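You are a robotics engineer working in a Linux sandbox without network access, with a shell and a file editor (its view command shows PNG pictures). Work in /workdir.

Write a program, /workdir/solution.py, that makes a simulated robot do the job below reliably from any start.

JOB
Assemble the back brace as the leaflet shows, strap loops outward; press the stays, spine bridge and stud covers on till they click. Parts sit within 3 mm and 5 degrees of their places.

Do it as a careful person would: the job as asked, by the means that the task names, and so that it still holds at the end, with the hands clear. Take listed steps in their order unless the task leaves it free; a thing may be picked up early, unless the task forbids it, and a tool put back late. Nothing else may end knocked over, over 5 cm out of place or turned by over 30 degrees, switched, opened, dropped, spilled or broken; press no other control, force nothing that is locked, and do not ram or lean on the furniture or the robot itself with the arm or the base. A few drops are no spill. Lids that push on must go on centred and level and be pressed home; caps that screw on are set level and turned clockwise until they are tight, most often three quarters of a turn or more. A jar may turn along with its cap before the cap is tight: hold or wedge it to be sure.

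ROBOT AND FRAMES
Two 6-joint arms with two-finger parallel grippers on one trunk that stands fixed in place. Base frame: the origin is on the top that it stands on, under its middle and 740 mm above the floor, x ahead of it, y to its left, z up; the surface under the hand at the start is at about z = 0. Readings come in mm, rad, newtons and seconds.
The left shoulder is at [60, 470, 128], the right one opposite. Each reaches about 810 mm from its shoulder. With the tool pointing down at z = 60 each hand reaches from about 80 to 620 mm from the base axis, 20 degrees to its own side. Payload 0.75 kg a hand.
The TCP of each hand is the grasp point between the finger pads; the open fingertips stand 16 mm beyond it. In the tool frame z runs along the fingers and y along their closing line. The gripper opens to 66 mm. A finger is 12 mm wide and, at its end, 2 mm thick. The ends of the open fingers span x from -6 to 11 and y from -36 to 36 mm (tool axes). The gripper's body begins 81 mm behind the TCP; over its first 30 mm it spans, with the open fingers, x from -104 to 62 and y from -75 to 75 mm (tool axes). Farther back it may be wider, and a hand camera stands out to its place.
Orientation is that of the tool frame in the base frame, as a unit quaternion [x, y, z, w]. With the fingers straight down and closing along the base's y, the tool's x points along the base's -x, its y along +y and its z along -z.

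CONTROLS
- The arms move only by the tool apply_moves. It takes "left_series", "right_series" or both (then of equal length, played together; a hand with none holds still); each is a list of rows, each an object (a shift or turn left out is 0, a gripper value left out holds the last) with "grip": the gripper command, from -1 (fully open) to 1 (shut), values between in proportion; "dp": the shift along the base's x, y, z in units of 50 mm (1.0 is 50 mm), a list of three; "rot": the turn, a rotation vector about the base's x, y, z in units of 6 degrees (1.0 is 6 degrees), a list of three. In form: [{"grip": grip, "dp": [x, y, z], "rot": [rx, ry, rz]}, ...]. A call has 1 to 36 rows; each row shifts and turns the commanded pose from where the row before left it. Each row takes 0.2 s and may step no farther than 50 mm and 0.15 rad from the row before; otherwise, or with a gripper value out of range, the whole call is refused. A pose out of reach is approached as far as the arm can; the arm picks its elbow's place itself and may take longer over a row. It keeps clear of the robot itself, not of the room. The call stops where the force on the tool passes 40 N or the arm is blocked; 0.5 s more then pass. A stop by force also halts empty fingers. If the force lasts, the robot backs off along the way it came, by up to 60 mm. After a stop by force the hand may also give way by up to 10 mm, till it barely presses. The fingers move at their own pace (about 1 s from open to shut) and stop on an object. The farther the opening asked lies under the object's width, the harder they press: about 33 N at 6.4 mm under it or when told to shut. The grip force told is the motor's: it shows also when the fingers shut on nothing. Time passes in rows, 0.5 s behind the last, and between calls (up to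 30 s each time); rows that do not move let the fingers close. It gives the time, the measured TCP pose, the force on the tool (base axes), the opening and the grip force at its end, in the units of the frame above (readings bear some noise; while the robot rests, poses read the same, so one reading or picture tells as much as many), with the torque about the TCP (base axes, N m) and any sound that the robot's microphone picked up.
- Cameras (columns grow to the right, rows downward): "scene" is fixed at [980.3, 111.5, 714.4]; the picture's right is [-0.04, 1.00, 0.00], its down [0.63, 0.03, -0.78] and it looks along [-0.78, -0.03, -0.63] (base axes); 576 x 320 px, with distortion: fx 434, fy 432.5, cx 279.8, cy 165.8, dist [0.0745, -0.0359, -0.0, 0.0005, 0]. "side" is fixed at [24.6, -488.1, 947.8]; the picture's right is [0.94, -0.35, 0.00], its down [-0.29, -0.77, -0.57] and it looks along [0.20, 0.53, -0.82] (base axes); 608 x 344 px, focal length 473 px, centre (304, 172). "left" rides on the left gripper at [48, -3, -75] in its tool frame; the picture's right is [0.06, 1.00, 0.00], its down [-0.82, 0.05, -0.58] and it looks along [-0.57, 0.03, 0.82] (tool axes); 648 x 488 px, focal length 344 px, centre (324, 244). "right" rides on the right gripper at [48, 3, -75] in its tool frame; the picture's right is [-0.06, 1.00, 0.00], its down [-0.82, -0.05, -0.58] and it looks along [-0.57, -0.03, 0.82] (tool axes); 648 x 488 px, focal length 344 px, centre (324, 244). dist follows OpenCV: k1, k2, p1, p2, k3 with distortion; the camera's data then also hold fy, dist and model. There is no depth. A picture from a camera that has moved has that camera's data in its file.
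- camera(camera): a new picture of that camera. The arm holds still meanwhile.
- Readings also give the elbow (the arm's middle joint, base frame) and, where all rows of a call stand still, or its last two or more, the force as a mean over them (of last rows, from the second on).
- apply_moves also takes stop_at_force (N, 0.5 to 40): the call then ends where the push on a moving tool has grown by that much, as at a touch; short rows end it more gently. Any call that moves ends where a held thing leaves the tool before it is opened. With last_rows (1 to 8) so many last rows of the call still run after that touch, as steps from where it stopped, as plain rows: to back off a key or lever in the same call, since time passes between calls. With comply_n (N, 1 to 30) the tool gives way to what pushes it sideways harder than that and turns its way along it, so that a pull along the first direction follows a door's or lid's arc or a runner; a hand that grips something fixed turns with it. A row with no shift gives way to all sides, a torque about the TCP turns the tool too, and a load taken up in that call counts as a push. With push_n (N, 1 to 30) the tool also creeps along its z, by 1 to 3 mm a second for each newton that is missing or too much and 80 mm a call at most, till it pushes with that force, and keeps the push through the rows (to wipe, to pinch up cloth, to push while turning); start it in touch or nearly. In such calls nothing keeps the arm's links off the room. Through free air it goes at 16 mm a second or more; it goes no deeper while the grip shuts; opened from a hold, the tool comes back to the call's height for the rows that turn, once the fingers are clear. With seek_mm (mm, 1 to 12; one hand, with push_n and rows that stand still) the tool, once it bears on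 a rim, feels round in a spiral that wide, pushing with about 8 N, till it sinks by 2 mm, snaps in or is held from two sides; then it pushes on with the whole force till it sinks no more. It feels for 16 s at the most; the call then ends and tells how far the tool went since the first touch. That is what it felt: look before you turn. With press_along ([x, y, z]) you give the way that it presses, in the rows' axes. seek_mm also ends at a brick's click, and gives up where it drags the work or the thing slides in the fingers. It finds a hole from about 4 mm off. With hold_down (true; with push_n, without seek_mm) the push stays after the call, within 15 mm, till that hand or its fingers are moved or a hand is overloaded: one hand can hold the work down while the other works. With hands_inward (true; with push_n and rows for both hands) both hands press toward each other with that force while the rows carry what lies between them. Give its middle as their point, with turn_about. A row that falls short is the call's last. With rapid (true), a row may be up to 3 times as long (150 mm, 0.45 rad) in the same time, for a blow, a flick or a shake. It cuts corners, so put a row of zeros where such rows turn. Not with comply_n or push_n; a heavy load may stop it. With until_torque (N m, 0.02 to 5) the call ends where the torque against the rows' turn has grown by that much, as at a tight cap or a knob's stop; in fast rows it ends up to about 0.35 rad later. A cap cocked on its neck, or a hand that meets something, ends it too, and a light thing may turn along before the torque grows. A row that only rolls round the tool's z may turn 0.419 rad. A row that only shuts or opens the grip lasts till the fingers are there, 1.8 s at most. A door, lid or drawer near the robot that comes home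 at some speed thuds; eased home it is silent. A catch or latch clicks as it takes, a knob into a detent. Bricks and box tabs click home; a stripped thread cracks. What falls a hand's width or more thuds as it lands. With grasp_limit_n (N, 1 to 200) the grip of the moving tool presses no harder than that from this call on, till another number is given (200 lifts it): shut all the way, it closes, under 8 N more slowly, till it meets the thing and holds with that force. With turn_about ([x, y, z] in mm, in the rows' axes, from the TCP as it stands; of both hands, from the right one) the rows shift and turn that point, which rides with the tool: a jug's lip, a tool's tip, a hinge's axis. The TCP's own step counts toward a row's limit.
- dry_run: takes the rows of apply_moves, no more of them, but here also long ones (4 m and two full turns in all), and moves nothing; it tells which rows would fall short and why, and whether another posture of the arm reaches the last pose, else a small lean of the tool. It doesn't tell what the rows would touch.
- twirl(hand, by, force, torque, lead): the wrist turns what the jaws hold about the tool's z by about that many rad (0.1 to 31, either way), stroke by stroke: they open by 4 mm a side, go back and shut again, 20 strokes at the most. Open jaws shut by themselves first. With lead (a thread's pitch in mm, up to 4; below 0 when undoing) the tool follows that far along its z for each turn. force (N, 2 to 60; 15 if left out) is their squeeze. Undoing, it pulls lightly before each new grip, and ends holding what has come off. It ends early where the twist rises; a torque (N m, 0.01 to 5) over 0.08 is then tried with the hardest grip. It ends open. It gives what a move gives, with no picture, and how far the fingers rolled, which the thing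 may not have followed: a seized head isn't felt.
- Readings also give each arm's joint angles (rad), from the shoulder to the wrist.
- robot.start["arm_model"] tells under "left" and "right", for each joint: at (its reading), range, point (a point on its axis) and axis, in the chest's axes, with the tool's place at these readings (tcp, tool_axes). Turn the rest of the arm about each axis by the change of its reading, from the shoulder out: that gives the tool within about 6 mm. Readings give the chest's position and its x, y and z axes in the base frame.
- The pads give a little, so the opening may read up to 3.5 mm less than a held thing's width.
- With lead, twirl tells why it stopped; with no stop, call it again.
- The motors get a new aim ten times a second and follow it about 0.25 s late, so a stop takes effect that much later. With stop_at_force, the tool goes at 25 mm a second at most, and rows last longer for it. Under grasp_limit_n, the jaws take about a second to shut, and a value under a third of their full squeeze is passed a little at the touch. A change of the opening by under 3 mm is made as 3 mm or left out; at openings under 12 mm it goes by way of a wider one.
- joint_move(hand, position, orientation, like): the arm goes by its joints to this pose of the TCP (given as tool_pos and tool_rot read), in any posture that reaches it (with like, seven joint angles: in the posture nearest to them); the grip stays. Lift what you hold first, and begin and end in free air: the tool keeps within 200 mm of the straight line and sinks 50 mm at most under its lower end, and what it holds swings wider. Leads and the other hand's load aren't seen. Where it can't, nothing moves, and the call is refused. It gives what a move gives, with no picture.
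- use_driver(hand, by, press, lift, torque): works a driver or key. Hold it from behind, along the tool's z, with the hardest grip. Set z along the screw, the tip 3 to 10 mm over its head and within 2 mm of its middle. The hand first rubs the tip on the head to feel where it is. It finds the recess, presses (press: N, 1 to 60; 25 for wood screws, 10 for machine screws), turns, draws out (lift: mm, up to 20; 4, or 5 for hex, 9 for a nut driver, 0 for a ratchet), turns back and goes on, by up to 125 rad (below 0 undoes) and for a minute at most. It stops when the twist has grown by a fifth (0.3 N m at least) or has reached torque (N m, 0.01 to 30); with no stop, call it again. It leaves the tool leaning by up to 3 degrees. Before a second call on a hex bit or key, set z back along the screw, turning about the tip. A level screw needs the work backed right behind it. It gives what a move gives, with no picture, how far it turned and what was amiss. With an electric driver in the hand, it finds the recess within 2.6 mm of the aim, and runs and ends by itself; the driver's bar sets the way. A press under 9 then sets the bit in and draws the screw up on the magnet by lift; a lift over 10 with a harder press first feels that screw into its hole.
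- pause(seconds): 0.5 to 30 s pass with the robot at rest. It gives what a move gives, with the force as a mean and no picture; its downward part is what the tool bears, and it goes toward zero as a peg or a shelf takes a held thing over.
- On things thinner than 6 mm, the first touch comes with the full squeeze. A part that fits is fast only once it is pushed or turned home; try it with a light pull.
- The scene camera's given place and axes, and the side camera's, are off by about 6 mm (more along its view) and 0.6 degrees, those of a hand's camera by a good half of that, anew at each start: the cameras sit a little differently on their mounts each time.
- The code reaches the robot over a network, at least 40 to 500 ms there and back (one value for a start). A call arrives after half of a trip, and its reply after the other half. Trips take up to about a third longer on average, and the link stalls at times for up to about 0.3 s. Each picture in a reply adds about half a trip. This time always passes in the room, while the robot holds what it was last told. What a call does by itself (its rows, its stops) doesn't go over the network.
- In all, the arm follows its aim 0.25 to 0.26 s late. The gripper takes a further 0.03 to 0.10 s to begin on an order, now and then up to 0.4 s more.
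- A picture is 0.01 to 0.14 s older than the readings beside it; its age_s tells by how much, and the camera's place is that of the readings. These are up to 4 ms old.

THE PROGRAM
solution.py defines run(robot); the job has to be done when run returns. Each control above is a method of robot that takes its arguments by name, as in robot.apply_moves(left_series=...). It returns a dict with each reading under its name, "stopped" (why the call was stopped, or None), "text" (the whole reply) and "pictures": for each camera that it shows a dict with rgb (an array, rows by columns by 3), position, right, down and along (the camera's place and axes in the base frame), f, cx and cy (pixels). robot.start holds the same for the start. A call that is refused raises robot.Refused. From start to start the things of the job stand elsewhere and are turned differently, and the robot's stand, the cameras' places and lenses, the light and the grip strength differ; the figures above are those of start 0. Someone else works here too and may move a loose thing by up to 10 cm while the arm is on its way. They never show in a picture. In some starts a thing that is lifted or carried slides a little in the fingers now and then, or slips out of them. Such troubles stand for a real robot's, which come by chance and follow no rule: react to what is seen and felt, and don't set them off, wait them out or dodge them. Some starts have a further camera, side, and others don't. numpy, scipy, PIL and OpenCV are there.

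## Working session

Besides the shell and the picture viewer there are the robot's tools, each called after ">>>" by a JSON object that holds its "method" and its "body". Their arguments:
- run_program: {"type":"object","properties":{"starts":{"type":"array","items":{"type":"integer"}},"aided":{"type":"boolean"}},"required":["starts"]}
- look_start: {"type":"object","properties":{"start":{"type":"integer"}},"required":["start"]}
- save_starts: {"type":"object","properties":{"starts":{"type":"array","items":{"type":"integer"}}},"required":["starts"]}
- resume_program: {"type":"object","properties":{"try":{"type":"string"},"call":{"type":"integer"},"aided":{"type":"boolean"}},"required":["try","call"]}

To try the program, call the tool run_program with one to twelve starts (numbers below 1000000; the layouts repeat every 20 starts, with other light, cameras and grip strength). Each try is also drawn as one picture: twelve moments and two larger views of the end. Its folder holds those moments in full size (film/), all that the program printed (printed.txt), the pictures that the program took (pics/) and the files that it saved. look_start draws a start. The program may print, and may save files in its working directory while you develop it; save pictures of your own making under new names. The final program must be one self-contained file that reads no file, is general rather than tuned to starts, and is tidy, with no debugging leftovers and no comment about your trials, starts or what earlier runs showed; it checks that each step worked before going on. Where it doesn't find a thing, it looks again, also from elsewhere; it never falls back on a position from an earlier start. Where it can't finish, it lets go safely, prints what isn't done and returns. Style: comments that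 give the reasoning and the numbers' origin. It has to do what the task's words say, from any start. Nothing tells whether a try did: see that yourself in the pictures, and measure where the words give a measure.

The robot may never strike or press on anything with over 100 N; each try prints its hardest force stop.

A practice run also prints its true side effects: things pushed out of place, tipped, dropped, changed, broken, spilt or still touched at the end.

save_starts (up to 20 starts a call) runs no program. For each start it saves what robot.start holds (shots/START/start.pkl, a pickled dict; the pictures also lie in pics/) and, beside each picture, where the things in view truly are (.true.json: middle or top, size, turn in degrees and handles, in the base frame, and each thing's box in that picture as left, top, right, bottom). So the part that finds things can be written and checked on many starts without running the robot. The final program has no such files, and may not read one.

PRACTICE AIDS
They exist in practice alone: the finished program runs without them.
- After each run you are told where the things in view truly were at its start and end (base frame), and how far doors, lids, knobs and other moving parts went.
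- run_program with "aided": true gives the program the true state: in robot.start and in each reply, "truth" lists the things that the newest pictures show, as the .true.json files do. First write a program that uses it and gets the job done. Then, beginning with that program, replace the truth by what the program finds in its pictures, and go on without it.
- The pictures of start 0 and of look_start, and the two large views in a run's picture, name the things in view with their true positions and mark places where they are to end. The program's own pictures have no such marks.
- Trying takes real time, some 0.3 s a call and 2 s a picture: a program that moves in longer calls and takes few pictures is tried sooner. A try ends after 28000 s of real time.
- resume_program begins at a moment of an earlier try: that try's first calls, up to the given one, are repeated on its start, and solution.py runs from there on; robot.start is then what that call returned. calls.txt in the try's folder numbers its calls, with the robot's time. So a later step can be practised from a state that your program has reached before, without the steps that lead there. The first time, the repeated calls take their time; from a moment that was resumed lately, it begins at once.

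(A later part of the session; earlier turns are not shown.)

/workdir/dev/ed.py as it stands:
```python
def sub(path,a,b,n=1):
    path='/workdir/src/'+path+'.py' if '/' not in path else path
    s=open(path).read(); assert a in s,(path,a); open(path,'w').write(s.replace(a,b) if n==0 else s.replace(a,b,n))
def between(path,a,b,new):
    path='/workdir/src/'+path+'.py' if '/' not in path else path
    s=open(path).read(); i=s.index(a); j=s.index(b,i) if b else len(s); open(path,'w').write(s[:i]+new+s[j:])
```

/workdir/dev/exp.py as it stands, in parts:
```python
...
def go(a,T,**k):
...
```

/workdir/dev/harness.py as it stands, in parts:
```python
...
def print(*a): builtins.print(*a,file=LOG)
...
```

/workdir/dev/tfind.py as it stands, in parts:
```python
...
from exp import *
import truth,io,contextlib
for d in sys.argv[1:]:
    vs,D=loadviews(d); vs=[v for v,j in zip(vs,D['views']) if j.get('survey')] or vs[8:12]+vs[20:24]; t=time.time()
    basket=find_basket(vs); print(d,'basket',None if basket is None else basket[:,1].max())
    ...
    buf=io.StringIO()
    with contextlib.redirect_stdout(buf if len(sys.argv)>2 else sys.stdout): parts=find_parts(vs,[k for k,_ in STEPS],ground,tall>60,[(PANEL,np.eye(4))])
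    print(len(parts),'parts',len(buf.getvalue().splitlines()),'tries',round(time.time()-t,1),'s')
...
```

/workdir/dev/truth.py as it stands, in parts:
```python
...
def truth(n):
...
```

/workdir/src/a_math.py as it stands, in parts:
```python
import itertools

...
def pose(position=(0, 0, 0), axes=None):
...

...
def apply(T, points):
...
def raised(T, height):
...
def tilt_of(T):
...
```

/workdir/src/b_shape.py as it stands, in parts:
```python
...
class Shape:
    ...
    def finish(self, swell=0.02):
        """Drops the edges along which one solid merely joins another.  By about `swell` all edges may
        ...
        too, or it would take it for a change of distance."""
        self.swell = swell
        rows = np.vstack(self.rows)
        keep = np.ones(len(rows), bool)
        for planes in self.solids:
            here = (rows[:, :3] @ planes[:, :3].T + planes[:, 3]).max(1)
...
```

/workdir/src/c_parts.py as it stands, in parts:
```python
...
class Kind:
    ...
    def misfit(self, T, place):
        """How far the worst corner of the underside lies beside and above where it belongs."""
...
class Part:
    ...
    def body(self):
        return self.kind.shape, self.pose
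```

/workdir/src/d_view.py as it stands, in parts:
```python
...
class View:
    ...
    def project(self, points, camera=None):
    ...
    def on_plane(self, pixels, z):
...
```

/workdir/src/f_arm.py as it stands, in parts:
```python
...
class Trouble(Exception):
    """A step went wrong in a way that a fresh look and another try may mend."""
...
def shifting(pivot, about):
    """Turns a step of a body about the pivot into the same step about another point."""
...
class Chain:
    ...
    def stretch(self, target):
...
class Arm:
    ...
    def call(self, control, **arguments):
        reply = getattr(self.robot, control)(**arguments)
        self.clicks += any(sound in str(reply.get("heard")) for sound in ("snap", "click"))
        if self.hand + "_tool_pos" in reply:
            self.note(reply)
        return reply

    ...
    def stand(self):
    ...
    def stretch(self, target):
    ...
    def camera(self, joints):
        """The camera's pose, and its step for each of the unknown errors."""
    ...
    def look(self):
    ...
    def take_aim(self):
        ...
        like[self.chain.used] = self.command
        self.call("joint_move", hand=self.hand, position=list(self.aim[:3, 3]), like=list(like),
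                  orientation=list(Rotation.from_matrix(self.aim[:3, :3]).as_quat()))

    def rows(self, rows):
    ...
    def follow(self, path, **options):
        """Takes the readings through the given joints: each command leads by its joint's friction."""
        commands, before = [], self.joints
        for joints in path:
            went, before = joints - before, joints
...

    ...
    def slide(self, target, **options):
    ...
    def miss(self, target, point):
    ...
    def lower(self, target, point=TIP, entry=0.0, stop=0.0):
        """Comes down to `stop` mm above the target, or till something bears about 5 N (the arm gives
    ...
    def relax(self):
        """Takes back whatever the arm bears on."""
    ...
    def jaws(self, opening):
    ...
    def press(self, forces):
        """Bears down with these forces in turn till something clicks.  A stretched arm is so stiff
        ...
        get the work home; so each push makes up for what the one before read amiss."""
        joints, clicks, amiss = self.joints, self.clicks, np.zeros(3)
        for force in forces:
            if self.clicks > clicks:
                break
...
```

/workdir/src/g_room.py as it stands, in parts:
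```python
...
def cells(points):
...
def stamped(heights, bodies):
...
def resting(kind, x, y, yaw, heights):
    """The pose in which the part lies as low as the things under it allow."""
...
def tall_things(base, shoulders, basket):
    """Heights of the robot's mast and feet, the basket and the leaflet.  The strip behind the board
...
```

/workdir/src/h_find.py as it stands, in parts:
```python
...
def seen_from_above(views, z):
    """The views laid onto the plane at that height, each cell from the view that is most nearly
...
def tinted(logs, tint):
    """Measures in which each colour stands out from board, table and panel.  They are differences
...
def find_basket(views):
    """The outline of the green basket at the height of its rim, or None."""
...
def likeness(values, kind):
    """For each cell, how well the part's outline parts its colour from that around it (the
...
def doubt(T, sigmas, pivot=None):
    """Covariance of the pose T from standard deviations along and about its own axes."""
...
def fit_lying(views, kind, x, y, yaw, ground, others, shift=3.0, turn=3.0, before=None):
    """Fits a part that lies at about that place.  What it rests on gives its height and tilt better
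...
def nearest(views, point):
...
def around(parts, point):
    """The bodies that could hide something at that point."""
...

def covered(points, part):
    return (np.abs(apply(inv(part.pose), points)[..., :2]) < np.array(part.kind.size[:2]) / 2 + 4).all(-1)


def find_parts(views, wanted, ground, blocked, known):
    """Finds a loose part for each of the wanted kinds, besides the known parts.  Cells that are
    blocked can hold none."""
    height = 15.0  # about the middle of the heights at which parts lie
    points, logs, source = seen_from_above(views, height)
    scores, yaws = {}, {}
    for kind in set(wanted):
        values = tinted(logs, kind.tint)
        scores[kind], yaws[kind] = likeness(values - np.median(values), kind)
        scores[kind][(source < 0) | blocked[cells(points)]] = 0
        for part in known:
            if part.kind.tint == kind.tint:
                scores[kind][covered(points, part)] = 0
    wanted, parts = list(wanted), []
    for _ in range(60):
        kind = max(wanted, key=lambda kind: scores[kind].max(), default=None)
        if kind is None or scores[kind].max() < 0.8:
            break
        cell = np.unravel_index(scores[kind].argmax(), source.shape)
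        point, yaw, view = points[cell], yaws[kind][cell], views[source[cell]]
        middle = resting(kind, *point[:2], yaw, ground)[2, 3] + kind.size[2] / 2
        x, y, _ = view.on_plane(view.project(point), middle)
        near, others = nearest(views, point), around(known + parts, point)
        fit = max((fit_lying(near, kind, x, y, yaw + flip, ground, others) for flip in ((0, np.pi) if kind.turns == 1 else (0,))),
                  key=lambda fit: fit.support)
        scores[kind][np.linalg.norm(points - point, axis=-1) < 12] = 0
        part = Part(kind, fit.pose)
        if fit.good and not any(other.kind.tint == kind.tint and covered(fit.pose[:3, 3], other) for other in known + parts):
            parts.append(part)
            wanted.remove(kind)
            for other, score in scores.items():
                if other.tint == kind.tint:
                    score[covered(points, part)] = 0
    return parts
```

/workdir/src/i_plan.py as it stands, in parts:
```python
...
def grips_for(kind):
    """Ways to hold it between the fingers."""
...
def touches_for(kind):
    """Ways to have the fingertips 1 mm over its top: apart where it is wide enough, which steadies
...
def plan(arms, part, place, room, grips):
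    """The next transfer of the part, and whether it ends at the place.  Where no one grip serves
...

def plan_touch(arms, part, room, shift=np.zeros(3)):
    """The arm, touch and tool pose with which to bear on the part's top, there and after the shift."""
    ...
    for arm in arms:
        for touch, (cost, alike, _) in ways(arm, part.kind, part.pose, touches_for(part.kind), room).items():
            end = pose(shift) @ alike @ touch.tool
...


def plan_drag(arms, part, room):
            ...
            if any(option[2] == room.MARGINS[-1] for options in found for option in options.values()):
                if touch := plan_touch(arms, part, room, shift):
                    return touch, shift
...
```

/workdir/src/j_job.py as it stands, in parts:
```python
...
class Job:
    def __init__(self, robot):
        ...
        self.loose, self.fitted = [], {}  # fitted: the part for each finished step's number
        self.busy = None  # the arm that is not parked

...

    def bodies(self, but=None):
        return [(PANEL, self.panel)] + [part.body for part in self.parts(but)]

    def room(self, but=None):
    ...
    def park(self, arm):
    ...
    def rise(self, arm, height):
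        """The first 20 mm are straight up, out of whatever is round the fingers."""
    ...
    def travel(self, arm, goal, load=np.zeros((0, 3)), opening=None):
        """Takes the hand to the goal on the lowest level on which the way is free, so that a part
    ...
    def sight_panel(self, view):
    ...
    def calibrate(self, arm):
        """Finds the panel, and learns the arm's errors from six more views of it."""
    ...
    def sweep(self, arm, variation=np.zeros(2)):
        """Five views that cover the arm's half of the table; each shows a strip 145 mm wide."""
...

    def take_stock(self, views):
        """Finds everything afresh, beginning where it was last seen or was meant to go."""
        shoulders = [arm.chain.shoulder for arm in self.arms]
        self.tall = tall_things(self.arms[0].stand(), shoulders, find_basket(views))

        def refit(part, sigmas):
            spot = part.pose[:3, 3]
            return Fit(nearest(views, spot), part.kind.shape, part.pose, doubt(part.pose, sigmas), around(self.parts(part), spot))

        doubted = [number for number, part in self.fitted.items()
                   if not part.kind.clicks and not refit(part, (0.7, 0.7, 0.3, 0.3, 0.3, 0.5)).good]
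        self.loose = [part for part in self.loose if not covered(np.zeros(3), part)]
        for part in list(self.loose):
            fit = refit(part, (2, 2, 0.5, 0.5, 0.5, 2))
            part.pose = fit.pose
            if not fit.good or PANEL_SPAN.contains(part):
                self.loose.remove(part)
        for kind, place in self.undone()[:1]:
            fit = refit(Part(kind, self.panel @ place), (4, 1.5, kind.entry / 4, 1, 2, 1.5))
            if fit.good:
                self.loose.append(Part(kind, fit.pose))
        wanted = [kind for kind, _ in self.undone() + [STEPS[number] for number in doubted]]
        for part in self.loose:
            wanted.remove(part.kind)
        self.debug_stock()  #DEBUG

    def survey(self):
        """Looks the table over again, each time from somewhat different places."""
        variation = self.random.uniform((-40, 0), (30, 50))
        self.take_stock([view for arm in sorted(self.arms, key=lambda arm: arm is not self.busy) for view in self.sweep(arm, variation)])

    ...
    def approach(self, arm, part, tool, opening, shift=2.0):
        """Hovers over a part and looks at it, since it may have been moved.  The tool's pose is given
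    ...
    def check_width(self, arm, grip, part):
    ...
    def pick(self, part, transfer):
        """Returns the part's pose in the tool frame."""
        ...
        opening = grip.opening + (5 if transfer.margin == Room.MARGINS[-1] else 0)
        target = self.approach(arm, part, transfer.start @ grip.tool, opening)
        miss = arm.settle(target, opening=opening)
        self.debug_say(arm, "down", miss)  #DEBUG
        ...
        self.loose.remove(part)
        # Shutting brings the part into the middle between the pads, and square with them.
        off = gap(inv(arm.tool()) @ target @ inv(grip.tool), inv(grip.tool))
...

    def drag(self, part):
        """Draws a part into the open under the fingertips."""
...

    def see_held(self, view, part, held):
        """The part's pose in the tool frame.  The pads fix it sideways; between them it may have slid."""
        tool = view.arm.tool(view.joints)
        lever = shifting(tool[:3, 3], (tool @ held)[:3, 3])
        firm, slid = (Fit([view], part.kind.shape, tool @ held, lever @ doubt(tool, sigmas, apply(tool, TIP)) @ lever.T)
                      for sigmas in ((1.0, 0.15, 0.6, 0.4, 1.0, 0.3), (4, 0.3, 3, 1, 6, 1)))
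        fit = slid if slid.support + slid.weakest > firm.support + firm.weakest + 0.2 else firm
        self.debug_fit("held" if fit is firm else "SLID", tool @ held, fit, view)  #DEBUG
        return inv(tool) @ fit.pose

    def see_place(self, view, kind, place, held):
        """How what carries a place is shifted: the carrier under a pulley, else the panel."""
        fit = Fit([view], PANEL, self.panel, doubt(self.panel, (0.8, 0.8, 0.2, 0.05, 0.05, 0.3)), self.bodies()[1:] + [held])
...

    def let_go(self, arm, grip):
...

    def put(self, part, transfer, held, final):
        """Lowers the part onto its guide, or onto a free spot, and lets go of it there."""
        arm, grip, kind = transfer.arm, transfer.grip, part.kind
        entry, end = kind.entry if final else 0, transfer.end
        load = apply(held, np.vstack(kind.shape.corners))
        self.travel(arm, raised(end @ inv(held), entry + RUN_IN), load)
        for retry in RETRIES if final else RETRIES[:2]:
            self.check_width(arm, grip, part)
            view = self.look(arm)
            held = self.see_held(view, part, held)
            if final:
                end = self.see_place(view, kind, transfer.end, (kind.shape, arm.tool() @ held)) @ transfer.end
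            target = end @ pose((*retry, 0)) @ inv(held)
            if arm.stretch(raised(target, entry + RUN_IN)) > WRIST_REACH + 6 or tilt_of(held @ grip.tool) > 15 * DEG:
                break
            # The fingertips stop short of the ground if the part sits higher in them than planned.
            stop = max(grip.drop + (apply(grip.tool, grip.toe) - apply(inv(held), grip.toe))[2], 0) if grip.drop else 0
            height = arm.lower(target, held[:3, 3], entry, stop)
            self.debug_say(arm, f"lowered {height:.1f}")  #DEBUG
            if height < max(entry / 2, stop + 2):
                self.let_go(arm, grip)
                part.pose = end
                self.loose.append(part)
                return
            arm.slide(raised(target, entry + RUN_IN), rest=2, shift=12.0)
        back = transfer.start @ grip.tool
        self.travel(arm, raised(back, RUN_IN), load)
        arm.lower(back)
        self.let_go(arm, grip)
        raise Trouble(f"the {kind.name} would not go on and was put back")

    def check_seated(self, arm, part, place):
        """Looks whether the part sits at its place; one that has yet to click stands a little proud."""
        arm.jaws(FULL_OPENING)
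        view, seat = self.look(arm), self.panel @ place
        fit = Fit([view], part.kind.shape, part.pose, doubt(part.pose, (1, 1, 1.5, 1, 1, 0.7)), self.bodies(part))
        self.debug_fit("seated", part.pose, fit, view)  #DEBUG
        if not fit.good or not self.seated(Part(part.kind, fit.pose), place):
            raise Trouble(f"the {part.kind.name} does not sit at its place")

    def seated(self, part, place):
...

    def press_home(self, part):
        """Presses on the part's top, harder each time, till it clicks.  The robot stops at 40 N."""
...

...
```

```bash
cd /workdir/dev; python - <<'E'
from ed import *
between('h_find','def covered(',None,'''def covered(points, part):
    return (np.abs(apply(inv(part.pose), points)[..., :2]) < np.array(part.kind.size[:2]) / 2 + 4).all(-1)


def mistaken(part, known):
    """Whether what was taken for a part is only one of the known ones, seen again."""
    return any(other.kind.tint == part.kind.tint and covered(part.pose[:3, 3], other) and part.pose[2, 3] < other.top + 1
               and (not part.kind.turns or abs(part.pose[:3, 0] @ other.pose[:3, 1]) < 0.25) for other in known)


def find_parts(views, wanted, ground, blocked, known):
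    """Finds a loose part for each of the wanted kinds, besides the known parts.  Cells that are
    blocked can hold none."""
    height = 15.0  # about the middle of the heights at which parts lie
    points, logs, source = seen_from_above(views, height)
    scores, yaws = {}, {}
    for kind in set(wanted):
        values = tinted(logs, kind.tint)
        scores[kind], yaws[kind] = likeness(values - np.median(values), kind)
        scores[kind][(source < 0) | blocked[cells(points)]] = 0

    def strike_out(part):
        on_top = covered(points, part) & (ground[cells(points)] < part.top + 1)
        for kind, score in scores.items():
            score[on_top & (kind.tint == part.kind.tint)] = 0

    for part in known:
        strike_out(part)
    wanted, parts = list(wanted), []
    for _ in range(60):
        kind = max(wanted, key=lambda kind: scores[kind].max(), default=None)
        if kind is None or scores[kind].max() < 0.8:
            break
        cell = np.unravel_index(scores[kind].argmax(), source.shape)
        point, yaw, view = points[cell], yaws[kind][cell], views[source[cell]]
        middle = resting(kind, *point[:2], yaw, ground)[2, 3] + kind.size[2] / 2
        x, y, _ = view.on_plane(view.project(point), middle)
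        near, others = nearest(views, point), around(known + parts, point)
        fit = max((fit_lying(near, kind, x, y, yaw + flip, ground, others) for flip in ((0, np.pi) if kind.turns == 1 else (0,))),
                  key=lambda fit: fit.support)
        self_debug(kind, point, scores[kind].max(), fit)  #DEBUG
        scores[kind][np.linalg.norm(points - point, axis=-1) < 12] = 0
        if fit.good and not mistaken(Part(kind, fit.pose), known + parts):
            parts.append(Part(kind, fit.pose))
            wanted.remove(kind)
            strike_out(parts[-1])
    return parts


def self_debug(*a): pass  #DEBUG

''')
sub('c_parts','''        return self.kind.shape, self.pose
''','''        return self.kind.shape, self.pose

    @property
    def top(self):
        return self.pose[2, 3] + self.kind.size[2]
''')
between('j_job','    def take_stock(self, views):','    def survey(self):','''    def take_stock(self, views):
        """Finds everything afresh, beginning where it was last seen or was meant to go."""
        shoulders = [arm.chain.shoulder for arm in self.arms]
        self.tall = tall_things(self.arms[0].stand(), shoulders, find_basket(views))

        def refit(part, *sigmas):
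            spot = part.pose[:3, 3]
            return Fit(nearest(views, spot), part.kind.shape, part.pose, doubt(part.pose, sigmas), around(self.parts(part), spot))

        doubted = [number for number, part in self.fitted.items()
                   if not part.kind.clicks and not refit(part, 0.7, 0.7, 0.3, 0.3, 0.3, 0.5).good]
        wanted = [STEPS[number][0] for number in self.undone() + doubted]
        fits = [(part.kind, refit(part, 2, 2, 0.5, 0.5, 0.5, 2)) for part in self.loose]
        self.loose = []
        for kind, place in (STEPS[number] for number in self.undone()[:1]):
            fits.insert(0, (kind, refit(Part(kind, self.panel @ place), 4, 1.5, kind.entry / 4, 1, 2, 1.5)))
        for kind, fit in fits:
            if fit.good and kind in wanted and not mistaken(Part(kind, fit.pose), self.parts()):
                self.loose.append(Part(kind, fit.pose))
                wanted.remove(kind)
        self.loose += find_parts(views, wanted, stamped(self.ground, self.bodies()[1:]), self.tall > 60, self.parts())
        # A fitted part may merely lie in shadow.  It has come off only if one too many lies about.
        for number in doubted:
            kind = STEPS[number][0]
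            if sum(part.kind is kind for part in self.loose) > sum(STEPS[other][0] is kind for other in self.undone()):
                del self.fitted[number]
        self.debug_stock()  #DEBUG

''')
sub('j_job','''    def bodies(self''','''    def undone(self):
        return [number for number in range(len(STEPS)) if number not in self.fitted]

    def bodies(self''')
between('j_job','    def see_held(','    def see_place(','''    def see_held(self, view, part, held):
        """The part's pose in the tool frame.  The pads fix it sideways; between them it may have slid
        or swung.  Of a stay just one end shows, which is too little to follow a large slide by; such
        a stay misses its pocket and is picked up anew."""
        tool = view.arm.tool(view.joints)
        sigmas = (0.7, 0.15, 0.6, 0.4, 1, 0.3) if part.kind.tint == WHITE else (3, 0.25, 3, 0.7, 5, 0.6)
        lever = shifting(tool[:3, 3], (tool @ held)[:3, 3])
        fit = Fit([view], part.kind.shape, tool @ held, lever @ doubt(tool, sigmas, apply(tool, TIP)) @ lever.T)
        self.debug_fit("held", tool @ held, fit, view)  #DEBUG
        return inv(tool) @ fit.pose if fit.good else held

''')
between('j_job','    def put(self','    def check_seated(','''    def put(self, part, transfer, held, final):
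        """Lowers the part onto its guide, or onto a free spot, and lets go of it there."""
        arm, grip, kind = transfer.arm, transfer.grip, part.kind
        entry, end = kind.entry if final else 0, transfer.end
        self.travel(arm, raised(end @ inv(held), entry + RUN_IN), apply(held, kind.shape.hull))
        for retry in RETRIES if final else RETRIES[:2]:
            self.check_width(arm, grip, part)
            view = self.look(arm)
            held = self.see_held(view, part, held)
            if final:
                end = self.see_place(view, kind, transfer.end, (kind.shape, arm.tool() @ held)) @ transfer.end
            target = end @ pose((*retry, 0)) @ inv(held)
            if arm.stretch(raised(target, entry + RUN_IN)) > WRIST_REACH + 6 or tilt_of(held @ grip.tool) > 15 * DEG:
                raise Trouble(f"the {kind.name} has slid too far in the fingers")
            # The fingertips stop short of the ground if the part sits higher in them than planned.
            stop = max(grip.drop + (apply(grip.tool, grip.toe) - apply(inv(held), grip.toe))[2], 0) if grip.drop else 0
            height = arm.lower(target, held[:3, 3], entry, stop)
            self.debug_say(arm, f"lowered {height:.1f}")  #DEBUG
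            if height < max(entry / 2, stop + 2):
                part.pose = end
                return self.let_go(arm, grip)
            arm.slide(raised(target, entry + RUN_IN), rest=2, shift=12.0)
        raise Trouble(f"the {kind.name} would not go on")

    def carry(self, part, transfer, final):
        """A part that is still in the hand when something goes wrong is laid back where it was."""
        arm, grip = transfer.arm, transfer.grip
        held = self.pick(part, transfer)
        self.loose.remove(part)
        try:
            self.put(part, transfer, held, final)
        except Trouble:
            if 3 < arm.opening < grip.opening - 2:
                self.travel(arm, raised(part.pose @ inv(held), RUN_IN), apply(held, part.kind.shape.hull))
                arm.lower(part.pose @ inv(held), stop=grip.drop and 1)
                self.let_go(arm, grip)
            raise
        finally:
            self.loose.append(part)

''')
sub('j_job','''        self.loose.remove(part)
        # Shutting''','''        # Shutting''')
sub('j_job','''        target = self.approach(arm, part, transfer.start @ grip.tool, opening)
''','''        part.pose = transfer.start
        target = self.approach(arm, part, transfer.start @ grip.tool, opening)
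''')
sub('b_shape','''        self.swell = swell
''','''        self.swell = swell
        self.hull = np.vstack(self.corners + [np.zeros((0, 3))])
''')
between('j_job','    def press_home(',None,'''    def press_home(self, part, tries):
        """Presses on the part's top, harder each time, till it clicks."""
        found = plan_touch(self.arms, part, self.room(), self.varied(touches_for(part.kind), tries))
        if not found:
            raise Trouble(f"the fingers cannot get on top of the {part.kind.name}")
        arm, touch, alike = found
        target = raised(alike @ touch.tool, -1)
        self.travel(arm, raised(target, RUN_IN + 6), opening=touch.opening)
        arm.jaws(touch.opening)
        height = arm.lower(target, touch.toe, 3, -3)
        self.debug_say(arm, f"touch {arm.hand} {touch.label} {height:.1f}")  #DEBUG
        # Before it clicks a part stands up to 2 mm proud; a stay with one end beside its pocket, 2.7.
        if height < 2.2 + tries / 2 and not self.clicked():
            # The robot breaks off at 40 N, but a quarter of a second late; that is kept for a stiff part.
            arm.press([12, 17, 22, 26, 29, 32, 34, 35, 36] + [48] * (tries > 1))
        self.debug_say(arm, "pushed", arm.miss(target, touch.toe))  #DEBUG
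        arm.relax()
        self.rise(arm, HOVER)
        if not self.clicked():
            raise Trouble(f"the {part.kind.name} did not click")

    def clicked(self):
        """Whether more clicks were heard than the fitted parts account for."""
        return sum(arm.clicks for arm in self.arms) > self.clicks

    def varied(self, grips, tries):
        """What went wrong once is tried in another way."""
        for grip in grips:
            grip.cost += self.random.uniform(0, 2 * tries)
        return grips

    def fit_part(self, number, tries):
        kind, place = STEPS[number]
        # Parts from the left go to the places on the left, which come first.
        part = max((part for part in self.loose if part.kind is kind), default=None,
                   key=lambda part: (kind.misfit(part.pose, place)[0] < 15, part.pose[1, 3]))
        if part is None:
            raise Trouble(f"no {kind.name} is to be seen")
        grips = self.varied(grips_for(kind), tries)
        for _ in range(4):
            if self.seated(part, place):
                break
            transfer, final = plan(self.arms, part, place, self.room(part), grips)
            self.debug_plan(number, part, transfer, final)  #DEBUG
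            if transfer is None:
                self.drag(part)
                continue
            self.clicks = sum(arm.clicks for arm in self.arms)
            self.carry(part, transfer, final)
            if final:
                self.check_seated(transfer.arm, part, place)
        else:
            raise Trouble(f"the {kind.name} could not be brought to its place")
        if kind.clicks:
            part.pose = self.panel @ place
            if not self.clicked():  # a soft catch takes as the part is set down
                self.press_home(part, tries)
            self.clicks = sum(arm.clicks for arm in self.arms)
        self.loose.remove(part)
        self.fitted[number] = part

    def begin(self):
        for arm in self.arms:
            self.park(arm)
        views = []
        for arm in self.arms:
            self.calibrate(arm)
            for view in self.sweep(arm):
                self.sight_panel(view)
                views.append(view)
        for view in views:
            view.camera = view.arm.camera(view.joints)[0]
        self.take_stock(views)
        for _ in range(2):  # a part that is not on the map could get in the fingers' way
            if len(self.loose) < len(STEPS):
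                self.survey()

    def step(self, number):
        """Does that step, and first any before it that turn out to have come undone."""
        for tries in range(8):
            try:
                if tries:
                    self.free_hand()
                # The covers will hide the pulleys, so all is looked over once more before they go on.
                if tries or STEPS[number][0] is COVER and STEPS[number - 1][0] is PULLEY:
                    self.survey()
                while number not in self.fitted:
                    self.fit_part(self.undone()[0], tries)
                return
            except Trouble as trouble:
                print(f"Step {number + 1}: {trouble}.")
        raise Trouble(f"step {number + 1} failed eight times")

    def free_hand(self):
        self.busy.relax()
        self.busy.jaws(min(self.busy.opening + RELEASE, FULL_OPENING))

''')
sub('j_job','''        self.busy = None ''','''        self.clicks = 0  # those heard before the part in hand was picked up
        self.busy = None ''')
sub('i_plan','def plan_touch(arms, part, room, shift=np.zeros(3)):','def plan_touch(arms, part, room, touches, shift=np.zeros(3)):')
sub('i_plan','part.pose, touches_for(part.kind), room)','part.pose, touches, room)')
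sub('i_plan','plan_touch(arms, part, room, shift)','plan_touch(arms, part, room, touches_for(kind), shift)')
E
cd ..; python - <<'E'
import re
s=open('dev/tfind.py').read()
s=s.replace("tall>60,[(PANEL,np.eye(4))])","tall>60,[])").replace("vs=[v for v,j in zip(vs,D['views']) if j.get('survey')] or","vs=[v for v,j in zip(vs,D['views']) if j.get('survey')][:10] or")
s=s.replace("import truth,io,contextlib","import truth,io,contextlib,core\ncore.self_debug=lambda k,p,s,f: print('   ',k.name,p[:2],round(float(s),2),f.count,round(f.support,2),round(f.weakest,2),f.pose[:3,3].round(),round(tilt_of(f.pose)/DEG))")
open('dev/tfind.py','w').write(s)
E
python dev/tfind.py 022_start0 023_start1 023_start3 023_start5; python dev/tfind.py 023_start10
```

```text
022_start0 basket -408.0
023_start10 basket -406.0Traceback (most recent call last):
  File "/workdir/dev/tfind.py", line 8, in <module>
    tall=tall_things(D['stands'][0],[(60,470,0),(60,-470,0)],basket)
  File "/workdir/src/g_room.py", line 66, in tall_things
    return stamped(leaflet.astype(np.float32), shape)
  File "/workdir/src/g_room.py", line 33, in stamped
    for body in bodies:
                ^^^^^^
TypeError: 'Shape' object is not iterable
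Traceback (most recent call last):
  File "/workdir/dev/tfind.py", line 8, in <module>
    tall=tall_things(D['stands'][0],[(60,470,0),(60,-470,0)],basket)
  File "/workdir/src/g_room.py", line 66, in tall_things
    return stamped(leaflet.astype(np.float32), shape)
  File "/workdir/src/g_room.py", line 33, in stamped
    for body in bodies:
                ^^^^^^
TypeError: 'Shape' object is not iterable
```

```bash
cd /workdir; sed -i 's/return stamped(leaflet.astype(np.float32), shape)/return stamped(leaflet.astype(np.float32), [(shape, np.eye(4))])/' src/g_room.py; grep -n "stamped(" src/*.py | cut -c1-170; python dev/tfind.py 022_start0 023_start1 023_start3 023_start5; python dev/tfind.py 023_start10
```

```text
src/g_room.py:31:def stamped(heights, bodies):
src/g_room.py:66:    return stamped(leaflet.astype(np.float32), [(shape, np.eye(4))])
src/j_job.py:18:        self.ground = stamped(np.zeros(MAP_CELLS, np.float32), [(JIG, ORIGIN), (PANEL, ORIGIN)])
src/j_job.py:37:        return Room(stamped(np.maximum(self.ground, self.tall), [part.body for part in self.parts(but)]))
src/j_job.py:186:        self.loose += find_parts(views, wanted, stamped(self.ground, self.bodies()[1:]), self.tall > 60, self.parts())
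src/j_job.py:208:        fit = fit_lying([view], part.kind, *part.pose[:2, 3], yaw_of(part.pose), stamped(self.ground, others[1:]),
022_start0 basket -408.0
19 parts 19 tries 10.9 s
  mean [-0.29  0.13 -0.53] sd [0.44 0.46 0.45]
023_start1 basket -406.0
19 parts 19 tries 10.2 s
  mean [-0.12  0.11 -0.14] sd [0.53 0.46 0.33]
023_start3 basket -406.0
19 parts 20 tries 9.8 s
  mean [-0.21  0.06 -0.3 ] sd [0.45 0.34 0.37]
023_start5 basket -408.0
19 parts 19 tries 9.9 s
  mean [-0.25  0.32 -0.41] sd [0.53 0.29 0.34]
023_start10 basket -406.0
    pulley [-228. -100.] 6.95 57 0.89 0.85 [-234.  -95.   -0.] 0
    stud cover [-94. 252.] 5.06 96 0.89 0.82 [-94. 253.   9.] 0
    spine bridge [-158.    0.] 4.91 364 0.99 0.95 [-155.   -0.   16.] 0
    pulley [-190. -148.] 4.63 110 0.83 0.69 [-192. -148.    9.] 0
    pulley [-200. -238.] 4.58 104 0.88 0.74 [-200. -238.    6.] 34
    pulley [-150.  -92.] 4.4 166 0.81 0.69 [-150.  -91.    8.] 0
    stud cover [-110.  336.] 4.02 52 0.94 0.86 [-110.  337.    9.] 0
    pulley [-132. -296.] 3.99 112 0.82 0.67 [-132. -296.    9.] 0
    stud cover [-234.  294.] 3.77 48 0.79 0.76 [-237.  289.   -0.] 0
    pulley [-218.  -44.] 3.7 76 0.96 0.92 [-224.  -53.   -0.] 0
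    pulley cover [  -4. -266.] 3.14 518 0.97 0.91 [  -6. -265.    8.] 0
    short stay [ 28. 230.] 2.69 134 1.0 1.0 [ 25. 234.  17.] 0
    long stay [ 28. 276.] 2.68 146 1.0 1.0 [ 24. 278.  18.] 0
    stud cover [-224.  162.] 2.61 72 0.68 0.55 [-230.  159.   -0.] 0
    long stay [ 28. 362.] 2.46 143 0.99 0.96 [ 24. 365.  18.] 0
    pulley cover [  30. -342.] 2.28 290 0.89 0.62 [  25. -345.   17.] 0
    short stay [ 28. 320.] 2.2 129 1.0 1.0 [ 25. 321.  17.] 0
    pulley carrier [ 26. 174.] 1.47 762 0.92 0.88 [ 25. 176.  17.] 0
    pulley carrier [  26. -176.] 1.35 966 0.83 0.69 [  25. -175.   16.] 0
19 parts 0 tries 10.2 s
  mean [-0.2   0.12 -0.12] sd [0.42 0.44 0.44]
```

```bash
cd /workdir/dev; python - <<'E'
from ed import *
sub('j_job','''            self.clicks = sum(arm.clicks for arm in self.arms)
            self.carry(''','''            self.carry(''')
sub('j_job','''        for retry in RETRIES if final''','''        self.count_clicks()
        for retry in RETRIES if final''')
sub('j_job','''            self.clicks = sum(arm.clicks for arm in self.arms)
        self.loose.remove''','''            self.count_clicks()
        self.loose.remove''')
between('j_job','    def clicked(self):','    def varied(','''    def count_clicks(self):
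        for arm in self.arms:
            arm.clicks = 0

    def clicked(self):
        return any(arm.clicks for arm in self.arms)

''')
sub('j_job','count_clicks','forget_clicks',0)
sub('j_job','''        self.clicks = 0  # those heard before the part in hand was picked up
''','')
sub('f_arm','''        joints, clicks, amiss = self.joints, self.clicks, np.zeros(3)
        for force in forces:
            if self.clicks > clicks:''','''        joints, amiss = self.joints, np.zeros(3)
        for force in forces:
            if self.clicks:''')
sub('f_arm','''        reply = getattr(self.robot, control)(**arguments)
''','''        try:
            reply = getattr(self.robot, control)(**arguments)
        except self.robot.Refused as refusal:
            raise Trouble(f"the robot refused: {refusal}") from None
''')
sub('f_arm','''        self.call("joint_move", hand=self.hand, position=list(self.aim[:3, 3]), like=list(like),
                  orientation=list(Rotation.from_matrix(self.aim[:3, :3]).as_quat()))
''','''        with contextlib.suppress(Trouble):  # the aim is then some mm out, which the drift takes up
            self.call("joint_move", hand=self.hand, position=list(self.aim[:3, 3]), like=list(like),
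                      orientation=list(Rotation.from_matrix(self.aim[:3, :3]).as_quat()))
''')
sub('a_math','import itertools','import contextlib\nimport itertools')
sub('f_arm','''        commands, before = [], self.joints
''','''        if any(joints is None for joints in path):
            raise Trouble(f"the {self.hand} arm cannot reach where it has to go")
        commands, before = [], self.joints
''')
E
cd ..; cat solution.py
```

```text
import sys; sys.path.insert(0,'/workdir/dev')
from harness import *
def run(robot): drive(robot)
```

>>> {"method": "run_program", "body": {"starts": [1,3,5,14,17,11], "aided": true}}

```text
start 1: the simulator could not run this start; take another

start 3: the simulator could not run this start; take another

start 5: the simulator could not run this start; take another

start 14: the program ran to its end; ended at 1403 s after 940 calls; force stops 0; side effects: none; picture: runs/024_start14/film.png
truly, at the start (base frame, mm): pulley carrier middle [405.0, -128.0, 24.0], turned -90.0 degrees; lace pulley middle [146.0, -162.0, 4.0], turned 29.0 degrees; lace pulley middle [164.0, 46.0, 4.0], turned 82.0 degrees; lace pulley middle [88.0, -15.0, 4.0], turned 111.0 degrees; pulley cover middle [356.0, -191.0, 16.0], turned 92.0 degrees; pulley carrier middle [405.0, 222.0, 24.0], turned -90.0 degrees; lace pulley middle [195.0, -90.0, 13.0], turned 82.0 degrees; lace pulley middle [253.0, -135.0, 13.0], turned -60.0 degrees; lace pulley middle [156.0, -225.0, 4.0], turned -88.0 degrees; pulley cover middle [426.0, -314.0, 16.0], turned -93.0 degrees; short stay middle [405.0, 376.0, 21.0], turned -90.0 degrees; long stay middle [405.0, 420.0, 21.0], turned -90.0 degrees; long stay middle [405.0, 332.0,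 21.0], turned -90.0 degrees; short stay middle [405.0, 288.0, 21.0], turned -90.0 degrees; stud cover middle [276.0, 425.0, 15.0], turned 55.0 degrees; stud cover middle [254.0, 312.0, 15.0], turned 50.0 degrees
truly, at the end (base frame, mm): pulley carrier middle [381.0, -42.0, 20.0], turned -90.0 degrees; lace pulley middle [380.0, -34.0, 22.0], turned -1.0 degrees; lace pulley middle [412.0, 146.0, 22.0], turned 66.0 degrees; lace pulley middle [382.0, 146.0, 22.0], turned 143.0 degrees; pulley cover middle [381.0, 145.0, 25.0], turned -90.0 degrees; pulley carrier middle [382.0, 153.0, 20.0], turned 90.0 degrees; lace pulley middle [351.0, 145.0, 22.0], turned 142.0 degrees; lace pulley middle [412.0, -35.0, 22.0], turned -75.0 degrees; lace pulley middle [350.0, -34.0, 22.0], turned -134.0 degrees; pulley cover middle [381.0, -34.0, 25.0], turned 90.0 degrees; short stay middle [381.0, 103.0, 17.0], turned -90.0 degrees; long stay middle [381.0, 71.0, 17.0], turned -90.0 degrees; long stay middle [381.0, 39.0, 17.0], turned -90.0 degrees; short stay middle [381.0, 7.0, 17.0], turned -90.0 degrees; stud cover middle [441.0, 145.0, 38.0], turned 25.0 degrees; stud cover middle [440.0, -35.0, 38.0], turned 80.0 degrees
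Step 14: the pulley cover is no longer where it was.
Step 15: the fingers cannot get at the pulley cover.
done 19 cpu 455

start 17: the simulator could not run this start; take another

start 11: the simulator could not run this start; take another
```

```bash
cd /workdir; ls -d runs/024*; for d in runs/024*; do echo $d $(ls $d | wc -l); tail -n 2 $d/printed.txt 2>/dev/null | cut -c1-200; done; df -h . /tmp | cat; free -g; du -sh runs; uptime
```

```text
runs/024_start1
runs/024_start11
runs/024_start14
runs/024_start17
runs/024_start3
runs/024_start5
runs/024_start1 48
Step 1: the long stay would not go on.
Step 1: the long stay would not go on.
runs/024_start11 57
Step 4: the right arm was stopped: stopped in row 7 (right hand): the force on the tool passed its limit at 42 N (the readings are from after the stop); the commanded pose is now the measured one.
Step 11: the pulley is not between the fingers.
runs/024_start14 89
Step 15: the fingers cannot get at the pulley cover.
done 19 cpu 455
runs/024_start17 70
Step 3: the short stay did not click.
runs/024_start3 72
Step 11: the pulley is no longer where it was.
Step 11: the pulley is no longer where it was.
runs/024_start5 71
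Step 11: the pulley is not between the fingers.
Step 12: the pulley does not sit at its place.
Filesystem      Size  Used Avail Use% Mounted on
/dev/vda        252G  3.1G   79G   4% /
/dev/vda        252G  3.1G   79G   4% /
               total        used        free      shared  buff/cache   available
Mem:               3           0           3           0           0           3
Swap:              0           0           0
1.5G	runs
 16:07:45 up  5:27,  0 users,  load average: 0.00, 0.06, 2.17
```

```bash
cd /workdir; grep -vE "panel #|carrier #|shut @|down @" runs/024_start14/log.txt | sed -E 's/\[\[.*//' | cut -c1-200
```

```text
   stock 19 of 19 [('ulley', -224, -281, 0, 0), ('ulley', -234, -217, 0, 0), ('cover', -126, 257, 9, 0), ('ulley', -216, -9, 0, 0), ('ulley', -292, -70, 0, 0), ('cover', -104, 370, 9, 0), ('cover', -1
0 long stay [ 25. 365.  17.] ('left', (-22, 2.5, 0, 0), 3.3, True)
   lying #24 183 0.99 0.95 [-0.3 -0.5  0.5  0.   0.4 -0. ] z 17.0
   held #25 162 0.89 0.79 [ 0.2 -0.3  0.1  0.2  0.2  0. ] z 44.1
   lowered 1.1 @82 z 15.6 F [-1.  1. 12.] w 12.9    
   seated #26 183 1.0 1.0 [ 0.8 -0.1  1.7  0.   0.6  0.1] z 14.7
   touch left (0, 9.0, 90, 0) 0.6 @100 z 21.6 F [ 2. -2. 11.] w 22.0    
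   pushed @102 z 20.8 F [ 1. -1. 16.] w 22.0 [-0.6 -0.4  0.2]  snap 
1 long stay [ 25. 277.  17.] ('left', (-22, 2.5, 0, 0), 3.5, True)
   lying #27 184 1.0 1.0 [ 0.4 -0.6  0.3  0.   0.5 -0.1] z 17.0
   held #28 163 0.86 0.73 [ 0.2 -0.3  0.1  0.1  0.3  0. ] z 45.8
   lowered 1.4 @129 z 16.3 F [ 1. -1. 12.] w 12.9    
   seated #29 184 1.0 1.0 [0.6 0.2 1.1 0.  0.6 0. ] z 14.1
   touch left (0, 9.0, 90, 10) 0.7 @147 z 22.6 F [-5.  6.  9.] w 21.7    
   pushed @150 z 21.5 F [ 2. -0. 19.] w 21.7 [-0.7 -0.2  0.3]  snap 
2 short stay [ 25. 322.  17.] ('left', (0, 2.5, 0, 0), 3.1, True)
   lying #30 146 0.97 0.87 [-0.2 -0.6 -0.   0.   0.1 -0.1] z 17.0
   held #31 121 0.76 0.39 [-0.1 -0.3 -0.1  0.1  0.4  0.3] z 44.8
   lowered 1.0 @178 z 16.1 F [-1.  1. 13.] w 12.9    
   seated #32 144 1.0 1.0 [ 0.5  0.2  0.8  0.   0.5 -0.2] z 13.8
   touch left (0, 9.0, 90, 0) 0.7 @197 z 21.7 F [ 2. -3. 13.] w 22.4    
   pushed @202 z 20.3 F [-2.  0. 26.] w 22.4 [-0.5  0.6  0.7]  snap 
3 short stay [ 25. 233.  17.] ('left', (-30, 2.5, 0, 10), 4.1, True)
   lying #33 162 0.98 0.78 [ 0.4 -0.6  0.   0.1  0.3 -0. ] z 16.9
   held #34 129 0.79 0.35 [-0.5 -0.4 -0.1  0.1  0.   0. ] z 44.9
   lowered 1.6 @230 z 17.1 F [ 1. -1.  8.] w 12.9    
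   seated #35 156 1.0 1.0 [ 0.5 -0.1  1.1  0.   0.4  0.3] z 14.1
   touch left (0, 9.0, 90, 18) 0.8 @248 z 23.3 F [-4.  7.  7.] w 21.7    
   pushed @253 z 21.6 F [ 1. -3. 33.] w 22.0 [-0.5 -2.   0.7]  snap 
4 spine bridge [-155.    0.   16.] ('left', (0, 2.5, 0, 10), 3.3, True)
   lying #36 156 1.0 1.0 [-0.1  0.3  0.8 -0.1  0.2  0.2] z 16.9
   held #37 146 0.95 0.5 [-0.  -0.3 -0.7  0.1 -0.2 -0.1] z 55.0
   lowered 8.3 @278 z 31.9 F [ 3. -2. 10.] w 35.0    
   held #38 144 0.97 0.63 [-0.2 -0.   0.2 -0.  -0.  -0. ] z 55.1
   lowered 0.8 @293 z 24.2 F [ 1.  0. 10.] w 35.0    
   seated #39 157 1.0 1.0 [-0.4  0.2  1.6  0.   0.3  0.1] z 22.6
   touch left (0, 10.0, 0, 10) 0.8 @311 z 31.7 F [ 1. -1. 11.] w 22.4    
   pushed @315 z 30.6 F [ 1. -2. 28.] w 22.0 [ 0.2 -0.1  0.2]  snap 
5 pulley carrier [ 25. 175.  17.] ('left', (-42, 1.5, 180, 0), 6.2, True)
   lying #40 220 0.89 0.67 [-0.2  0.4 -0.1  0.5 -0.2 -0. ] z 16.8
   held #41 199 0.91 0.74 [ 0.2  0.6 -0.7 -0.2  0.1  0.4] z 64.6
   lowered -0.2 @346 z 15.0 F [ 1. -2.  2.] w 34.6    
   seated #42 200 0.97 0.93 [-0.3  0.6 -0.2 -0.2 -0.4 -0.1] z 12.8
6 pulley carrier [  25. -175.   16.] ('right', (42, -1.0, 180, 10), 4.2, True)
   lying #43 393 0.89 0.8 [ 0.1  0.4  0.9 -0.2 -0.3 -0.1] z 16.9
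   held #44 324 0.74 0.43 [ 0.2  0.2 -0.1  0.   0.5 -0.3] z 64.6
   lowered 3.8 @383 z 16.3 F [-0. -0.  2.] w 34.6    
   seated #45 366 0.9 0.71 [ 0.8 -0.9 -0.2 -0.5 -0.3 -0.2] z 12.8
7 pulley [-216.   -9.   -0.] ('left', (0, 2.0, 0, 0), 3.2, True)
   lying #46 62 0.87 0.69 [-0.1 -0.1  0.2  0.  -0.   0. ] z -0.2
   held #47 46 0.72 0.09 [-0.5 -0.3  0.2  0.1 -0.6  0. ] z 54.9
   lowered -0.2 @413 z 19.0 F [ 2. -1.  5.] w 19.9    
   seated #48 61 0.9 0.73 [-0.7  0.4  1.2  0.1 -0.1 -0. ] z 19.2
8 pulley [-292.  -70.   -0.] ('left', (0, 2.0, 0, -10), 3.3, True)
   lying #49 59 0.95 0.86 [-0.2 -0.3  0.2 -0.   0.   0. ] z -0.0
   held #50 44 0.68 0.4 [-0.5 -0.2  1.4 -0.1 -7.  -0. ] z 55.5
   lowered 2.0 @443 z 19.6 F [-3.  2. 11.] w 19.9    
   seated #51 54 1.0 1.0 [-0.2 -0.1  2.1 -0.   0.3 -0. ] z 20.1
9 pulley [-185. -145.    8.] ('left', (0, 2.0, 0, 18), 3.9, True)
   lying #52 65 0.95 0.86 [ 0.2  0.1  0.2  0.   0.2 -0. ] z 8.6
   held #53 47 0.77 0.3 [-0.9 -0.2  0.4  0.3  0.4  0. ] z 56.6
   lowered 0.1 @473 z 21.5 F [-1. -1.  6.] w 20.6    
   seated #54 65 0.86 0.66 [ 0.9 -0.1  1.3  0.2 -0.4 -0. ] z 19.3
10 pulley [-127. -190.    9.] ('right', (0, 2.0, 0, 10), 3.8, True)
   lying #55 63 0.79 0.6 [-0.1 -0.   0.2 -0.   0.  -0. ] z 8.7
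   held #56 47 0.83 0.31 [-1.1 -0.   0.1 -0.1  1.6 -0. ] z 52.8
   lowered 0.3 @506 z 20.4 F [-1. -1.  8.] w 20.6    
   seated #57 64 0.94 0.8 [-0.5 -1.   1.3 -0.3 -0.1 -0. ] z 19.3
11 pulley [-234. -217.   -0.] ('right', (0, 2.0, 0, 10), 3.3, True)
   lying #58 63 0.84 0.67 [ 0. -0. -0. -0. -0. -0.] z -0.3
   held #59 47 0.83 0.34 [-1.2 -0.  -0.  -0.1  0.4 -0. ] z 55.8
   lowered 0.2 @534 z 20.9 F [-1. -1.  5.] w 19.2    
   seated #60 64 0.86 0.64 [-0.5  0.9  1.2  0.3 -0.1 -0. ] z 19.2
12 pulley [-224. -281.   -0.] ('right', (0, 2.0, 0, 10), 3.3, True)
   lying #61 61 0.85 0.67 [ 0.3 -0.1 -0.2 -0.  -0.  -0. ] z -0.3
   held #62 47 0.81 0.28 [-0.6 -0.   0.1 -0.1  0.4 -0. ] z 53.9
   lowered 0.3 @564 z 20.7 F [0. 0. 8.] w 20.6    
   seated #63 64 0.92 0.81 [-0.6  0.2  1.5 -0.2  0.2 -0. ] z 19.5
   stock 6 of 6 [('cover', -126, 257, 9, 0), ('cover', -104, 370, 9, 0), ('cover', -113, 308, 9, 0), ('cover', -187, 255, 9, 0), ('cover', -23, -246, 7, 1), ('cover', 46, -370, 8, 1)]
13 pulley cover [ -23. -246.    7.] ('right', (25, 5.0, 0, 0), 3.3, False)
   lying #74 156 1.0 1.0 [-0.9 -0.3  1.5  0.4 -0.   0. ] z 9.0
   held #75 134 1.0 1.0 [ 0.7  0.1 -0.8  0.   0.2 -0.1] z 24.5
   lowered -0.4 @612 z 3.8 F [-1. -2.  0.] w 34.6    
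13 pulley cover [-258.  -60.    0.] ('left', (0, 5.0, 0, 0), 3.1, True)
   lying #76 186 0.99 0.24 [ 0.9 -0.9 -0.2  0.   0.3 -0.2] z -0.2
Step 14: the pulley cover is no longer where it was.
   stock 6 of 6 [('cover', -126, 257, 9, 0), ('cover', -104, 370, 9, 0), ('cover', -113, 308, 9, 0), ('cover', -187, 254, 9, 0), ('cover', 46, -369, 8, 1), ('cover', -259, -61, -1, 1)]
13 pulley cover [-259.  -61.   -1.] ('left', (-25, 5.0, 0, 0), 3.6, True)
   lying #87 222 1.0 1.0 [-0.2 -0.3  0.5 -0.9  0.1  0.3] z -0.5
   held #88 209 0.95 0.34 [ 0.5 -0.5 -0.8  0.  -0.5 -0.4] z 63.8
   lowered -1.1 @674 z 22.6 F [-1.  0.  4.] w 34.6    
   seated #89 192 0.99 0.99 [-1.2 -0.3  0.2 -0.1 -0.1 -0. ] z 18.2
14 pulley cover [  46. -369.    8.] None
Step 15: the fingers cannot get at the pulley cover.
   stock 5 of 5 [('cover', -126, 257, 9, 0), ('cover', -104, 370, 9, 0), ('cover', -113, 308, 8, 0), ('cover', -187, 254, 9, 0), ('cover', 46, -369, 7, 1)]
14 pulley cover [  46. -369.    7.] ('right', (-53, 5.0, 0, 10), 8.2, True)
   travel 125 False @703 z 219.0 F [1. 1. 1.] w 65.8    
   lying #100 235 1.0 1.0 [ 0.8 -0.2  1.1 -0.2  1.  -0.2] z 8.6
   travel 125 False @713 z 14.6 F [-2. -1.  3.] w 35.0    
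   held #101 220 0.87 0.63 [-0.5 -0.  -0.5 -0.1 -0.6 -0. ] z 63.0
   lowered 0.6 @734 z 26.0 F [-0. -1.  3.] w 34.6    
   seated #102 205 0.99 0.97 [-0.1  0.8 -0.2 -0.   0.2  0.1] z 17.8
15 stud cover [-104.  370.    9.] ('left', (0, 3.0, 0, 0), 3.0, True)
   lying #103 70 1.0 1.0 [-0.6  0.   0.4  0.4 -0.2  0. ] z 8.9
   held #104 43 0.67 0.43 [ 0.4 -0.2 -1.4  0.1 -0.1 -0. ] z 65.1
   lowered -0.3 @763 z 35.7 F [0. 1. 4.] w 16.8    
   seated #105 71 0.99 0.96 [ 0.4  0.   0.5 -0.1 -0.1 -0. ] z 32.5
   touch left (0, 12.5, 0, 0) 0.5 @782 z 44.0 F [ 1. -1. 12.] w 0.0    
   pushed @787 z 42.6 F [ 2. -2. 28.] w 0.0 [ 0.3 -0.3  0.9]  snap 
16 stud cover [-113.  308.    8.] ('left', (0, 3.0, 0, 0), 3.0, True)
   lying #106 69 1.0 1.0 [-0.6 -0.2  0.5  0.4 -0.  -0.1] z 8.9
   held #107 43 0.65 0.43 [ 0.6 -0.3 -1.1  0.  -0.1  0. ] z 64.3
   lowered -0.1 @812 z 35.8 F [-1. -0.  5.] w 16.8    
   seated #108 70 0.87 0.63 [ 0.1  0.2  0.3 -0.2  0.  -0. ] z 32.3
   touch left (0, 12.5, 0, 0) 0.6 @831 z 44.1 F [-1.  1. 15.] w 0.0    
   pushed @834 z 43.0 F [ 1. -2. 19.] w 0.0 [0.6 0.1 0.5]  snap 
17 stud cover [-126.  257.    9.] ('left', (0, 3.0, 0, 26), 6.0, True)
   lying #109 66 0.92 0.87 [-0.4 -0.3  0.3  0.1  0.3  0.1] z 8.8
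   held #110 40 0.88 0.62 [ 0.7 -0.3 -1.  -0.1  0.4  0. ] z 66.0
   lowered -0.2 @859 z 38.1 F [0. 2. 3.] w 16.4    
   seated #111 66 0.92 0.78 [-0.5  0.5  0.1 -0.1  0.3  0. ] z 32.1
   touch right (0, 12.5, 0, 18) 1.2 @879 z 46.3 F [3. 2. 8.] w 0.0    
   pushed @883 z 45.0 F [ 5.  6. 25.] w 0.0 [-1.5  0.1  0.1]  snap 
18 stud cover [-187.  254.    9.] ('left', (0, 3.0, 0, 18), 4.1, True)
   lying #112 68 0.94 0.84 [-0.7 -0.1  0.1 -0.  -0.2  0.1] z 8.8
   held #113 42 0.86 0.64 [ 0.9 -0.2 -1.   0.1  0.   0. ] z 67.4
   lowered -0.3 @910 z 37.8 F [-0. -1.  3.] w 16.4    
   seated #114 64 0.88 0.69 [-0.2  0.   0.3 -0.1  0.3  0. ] z 32.3
   touch right (0, 12.5, 0, 0) 0.9 @931 z 44.4 F [ 1.  1. 12.] w 0.0    
   pushed @936 z 43.3 F [-2. -2. 25.] w 0.0 [-0.3  0.1  0.2]  snap 
done 19 cpu 455
```

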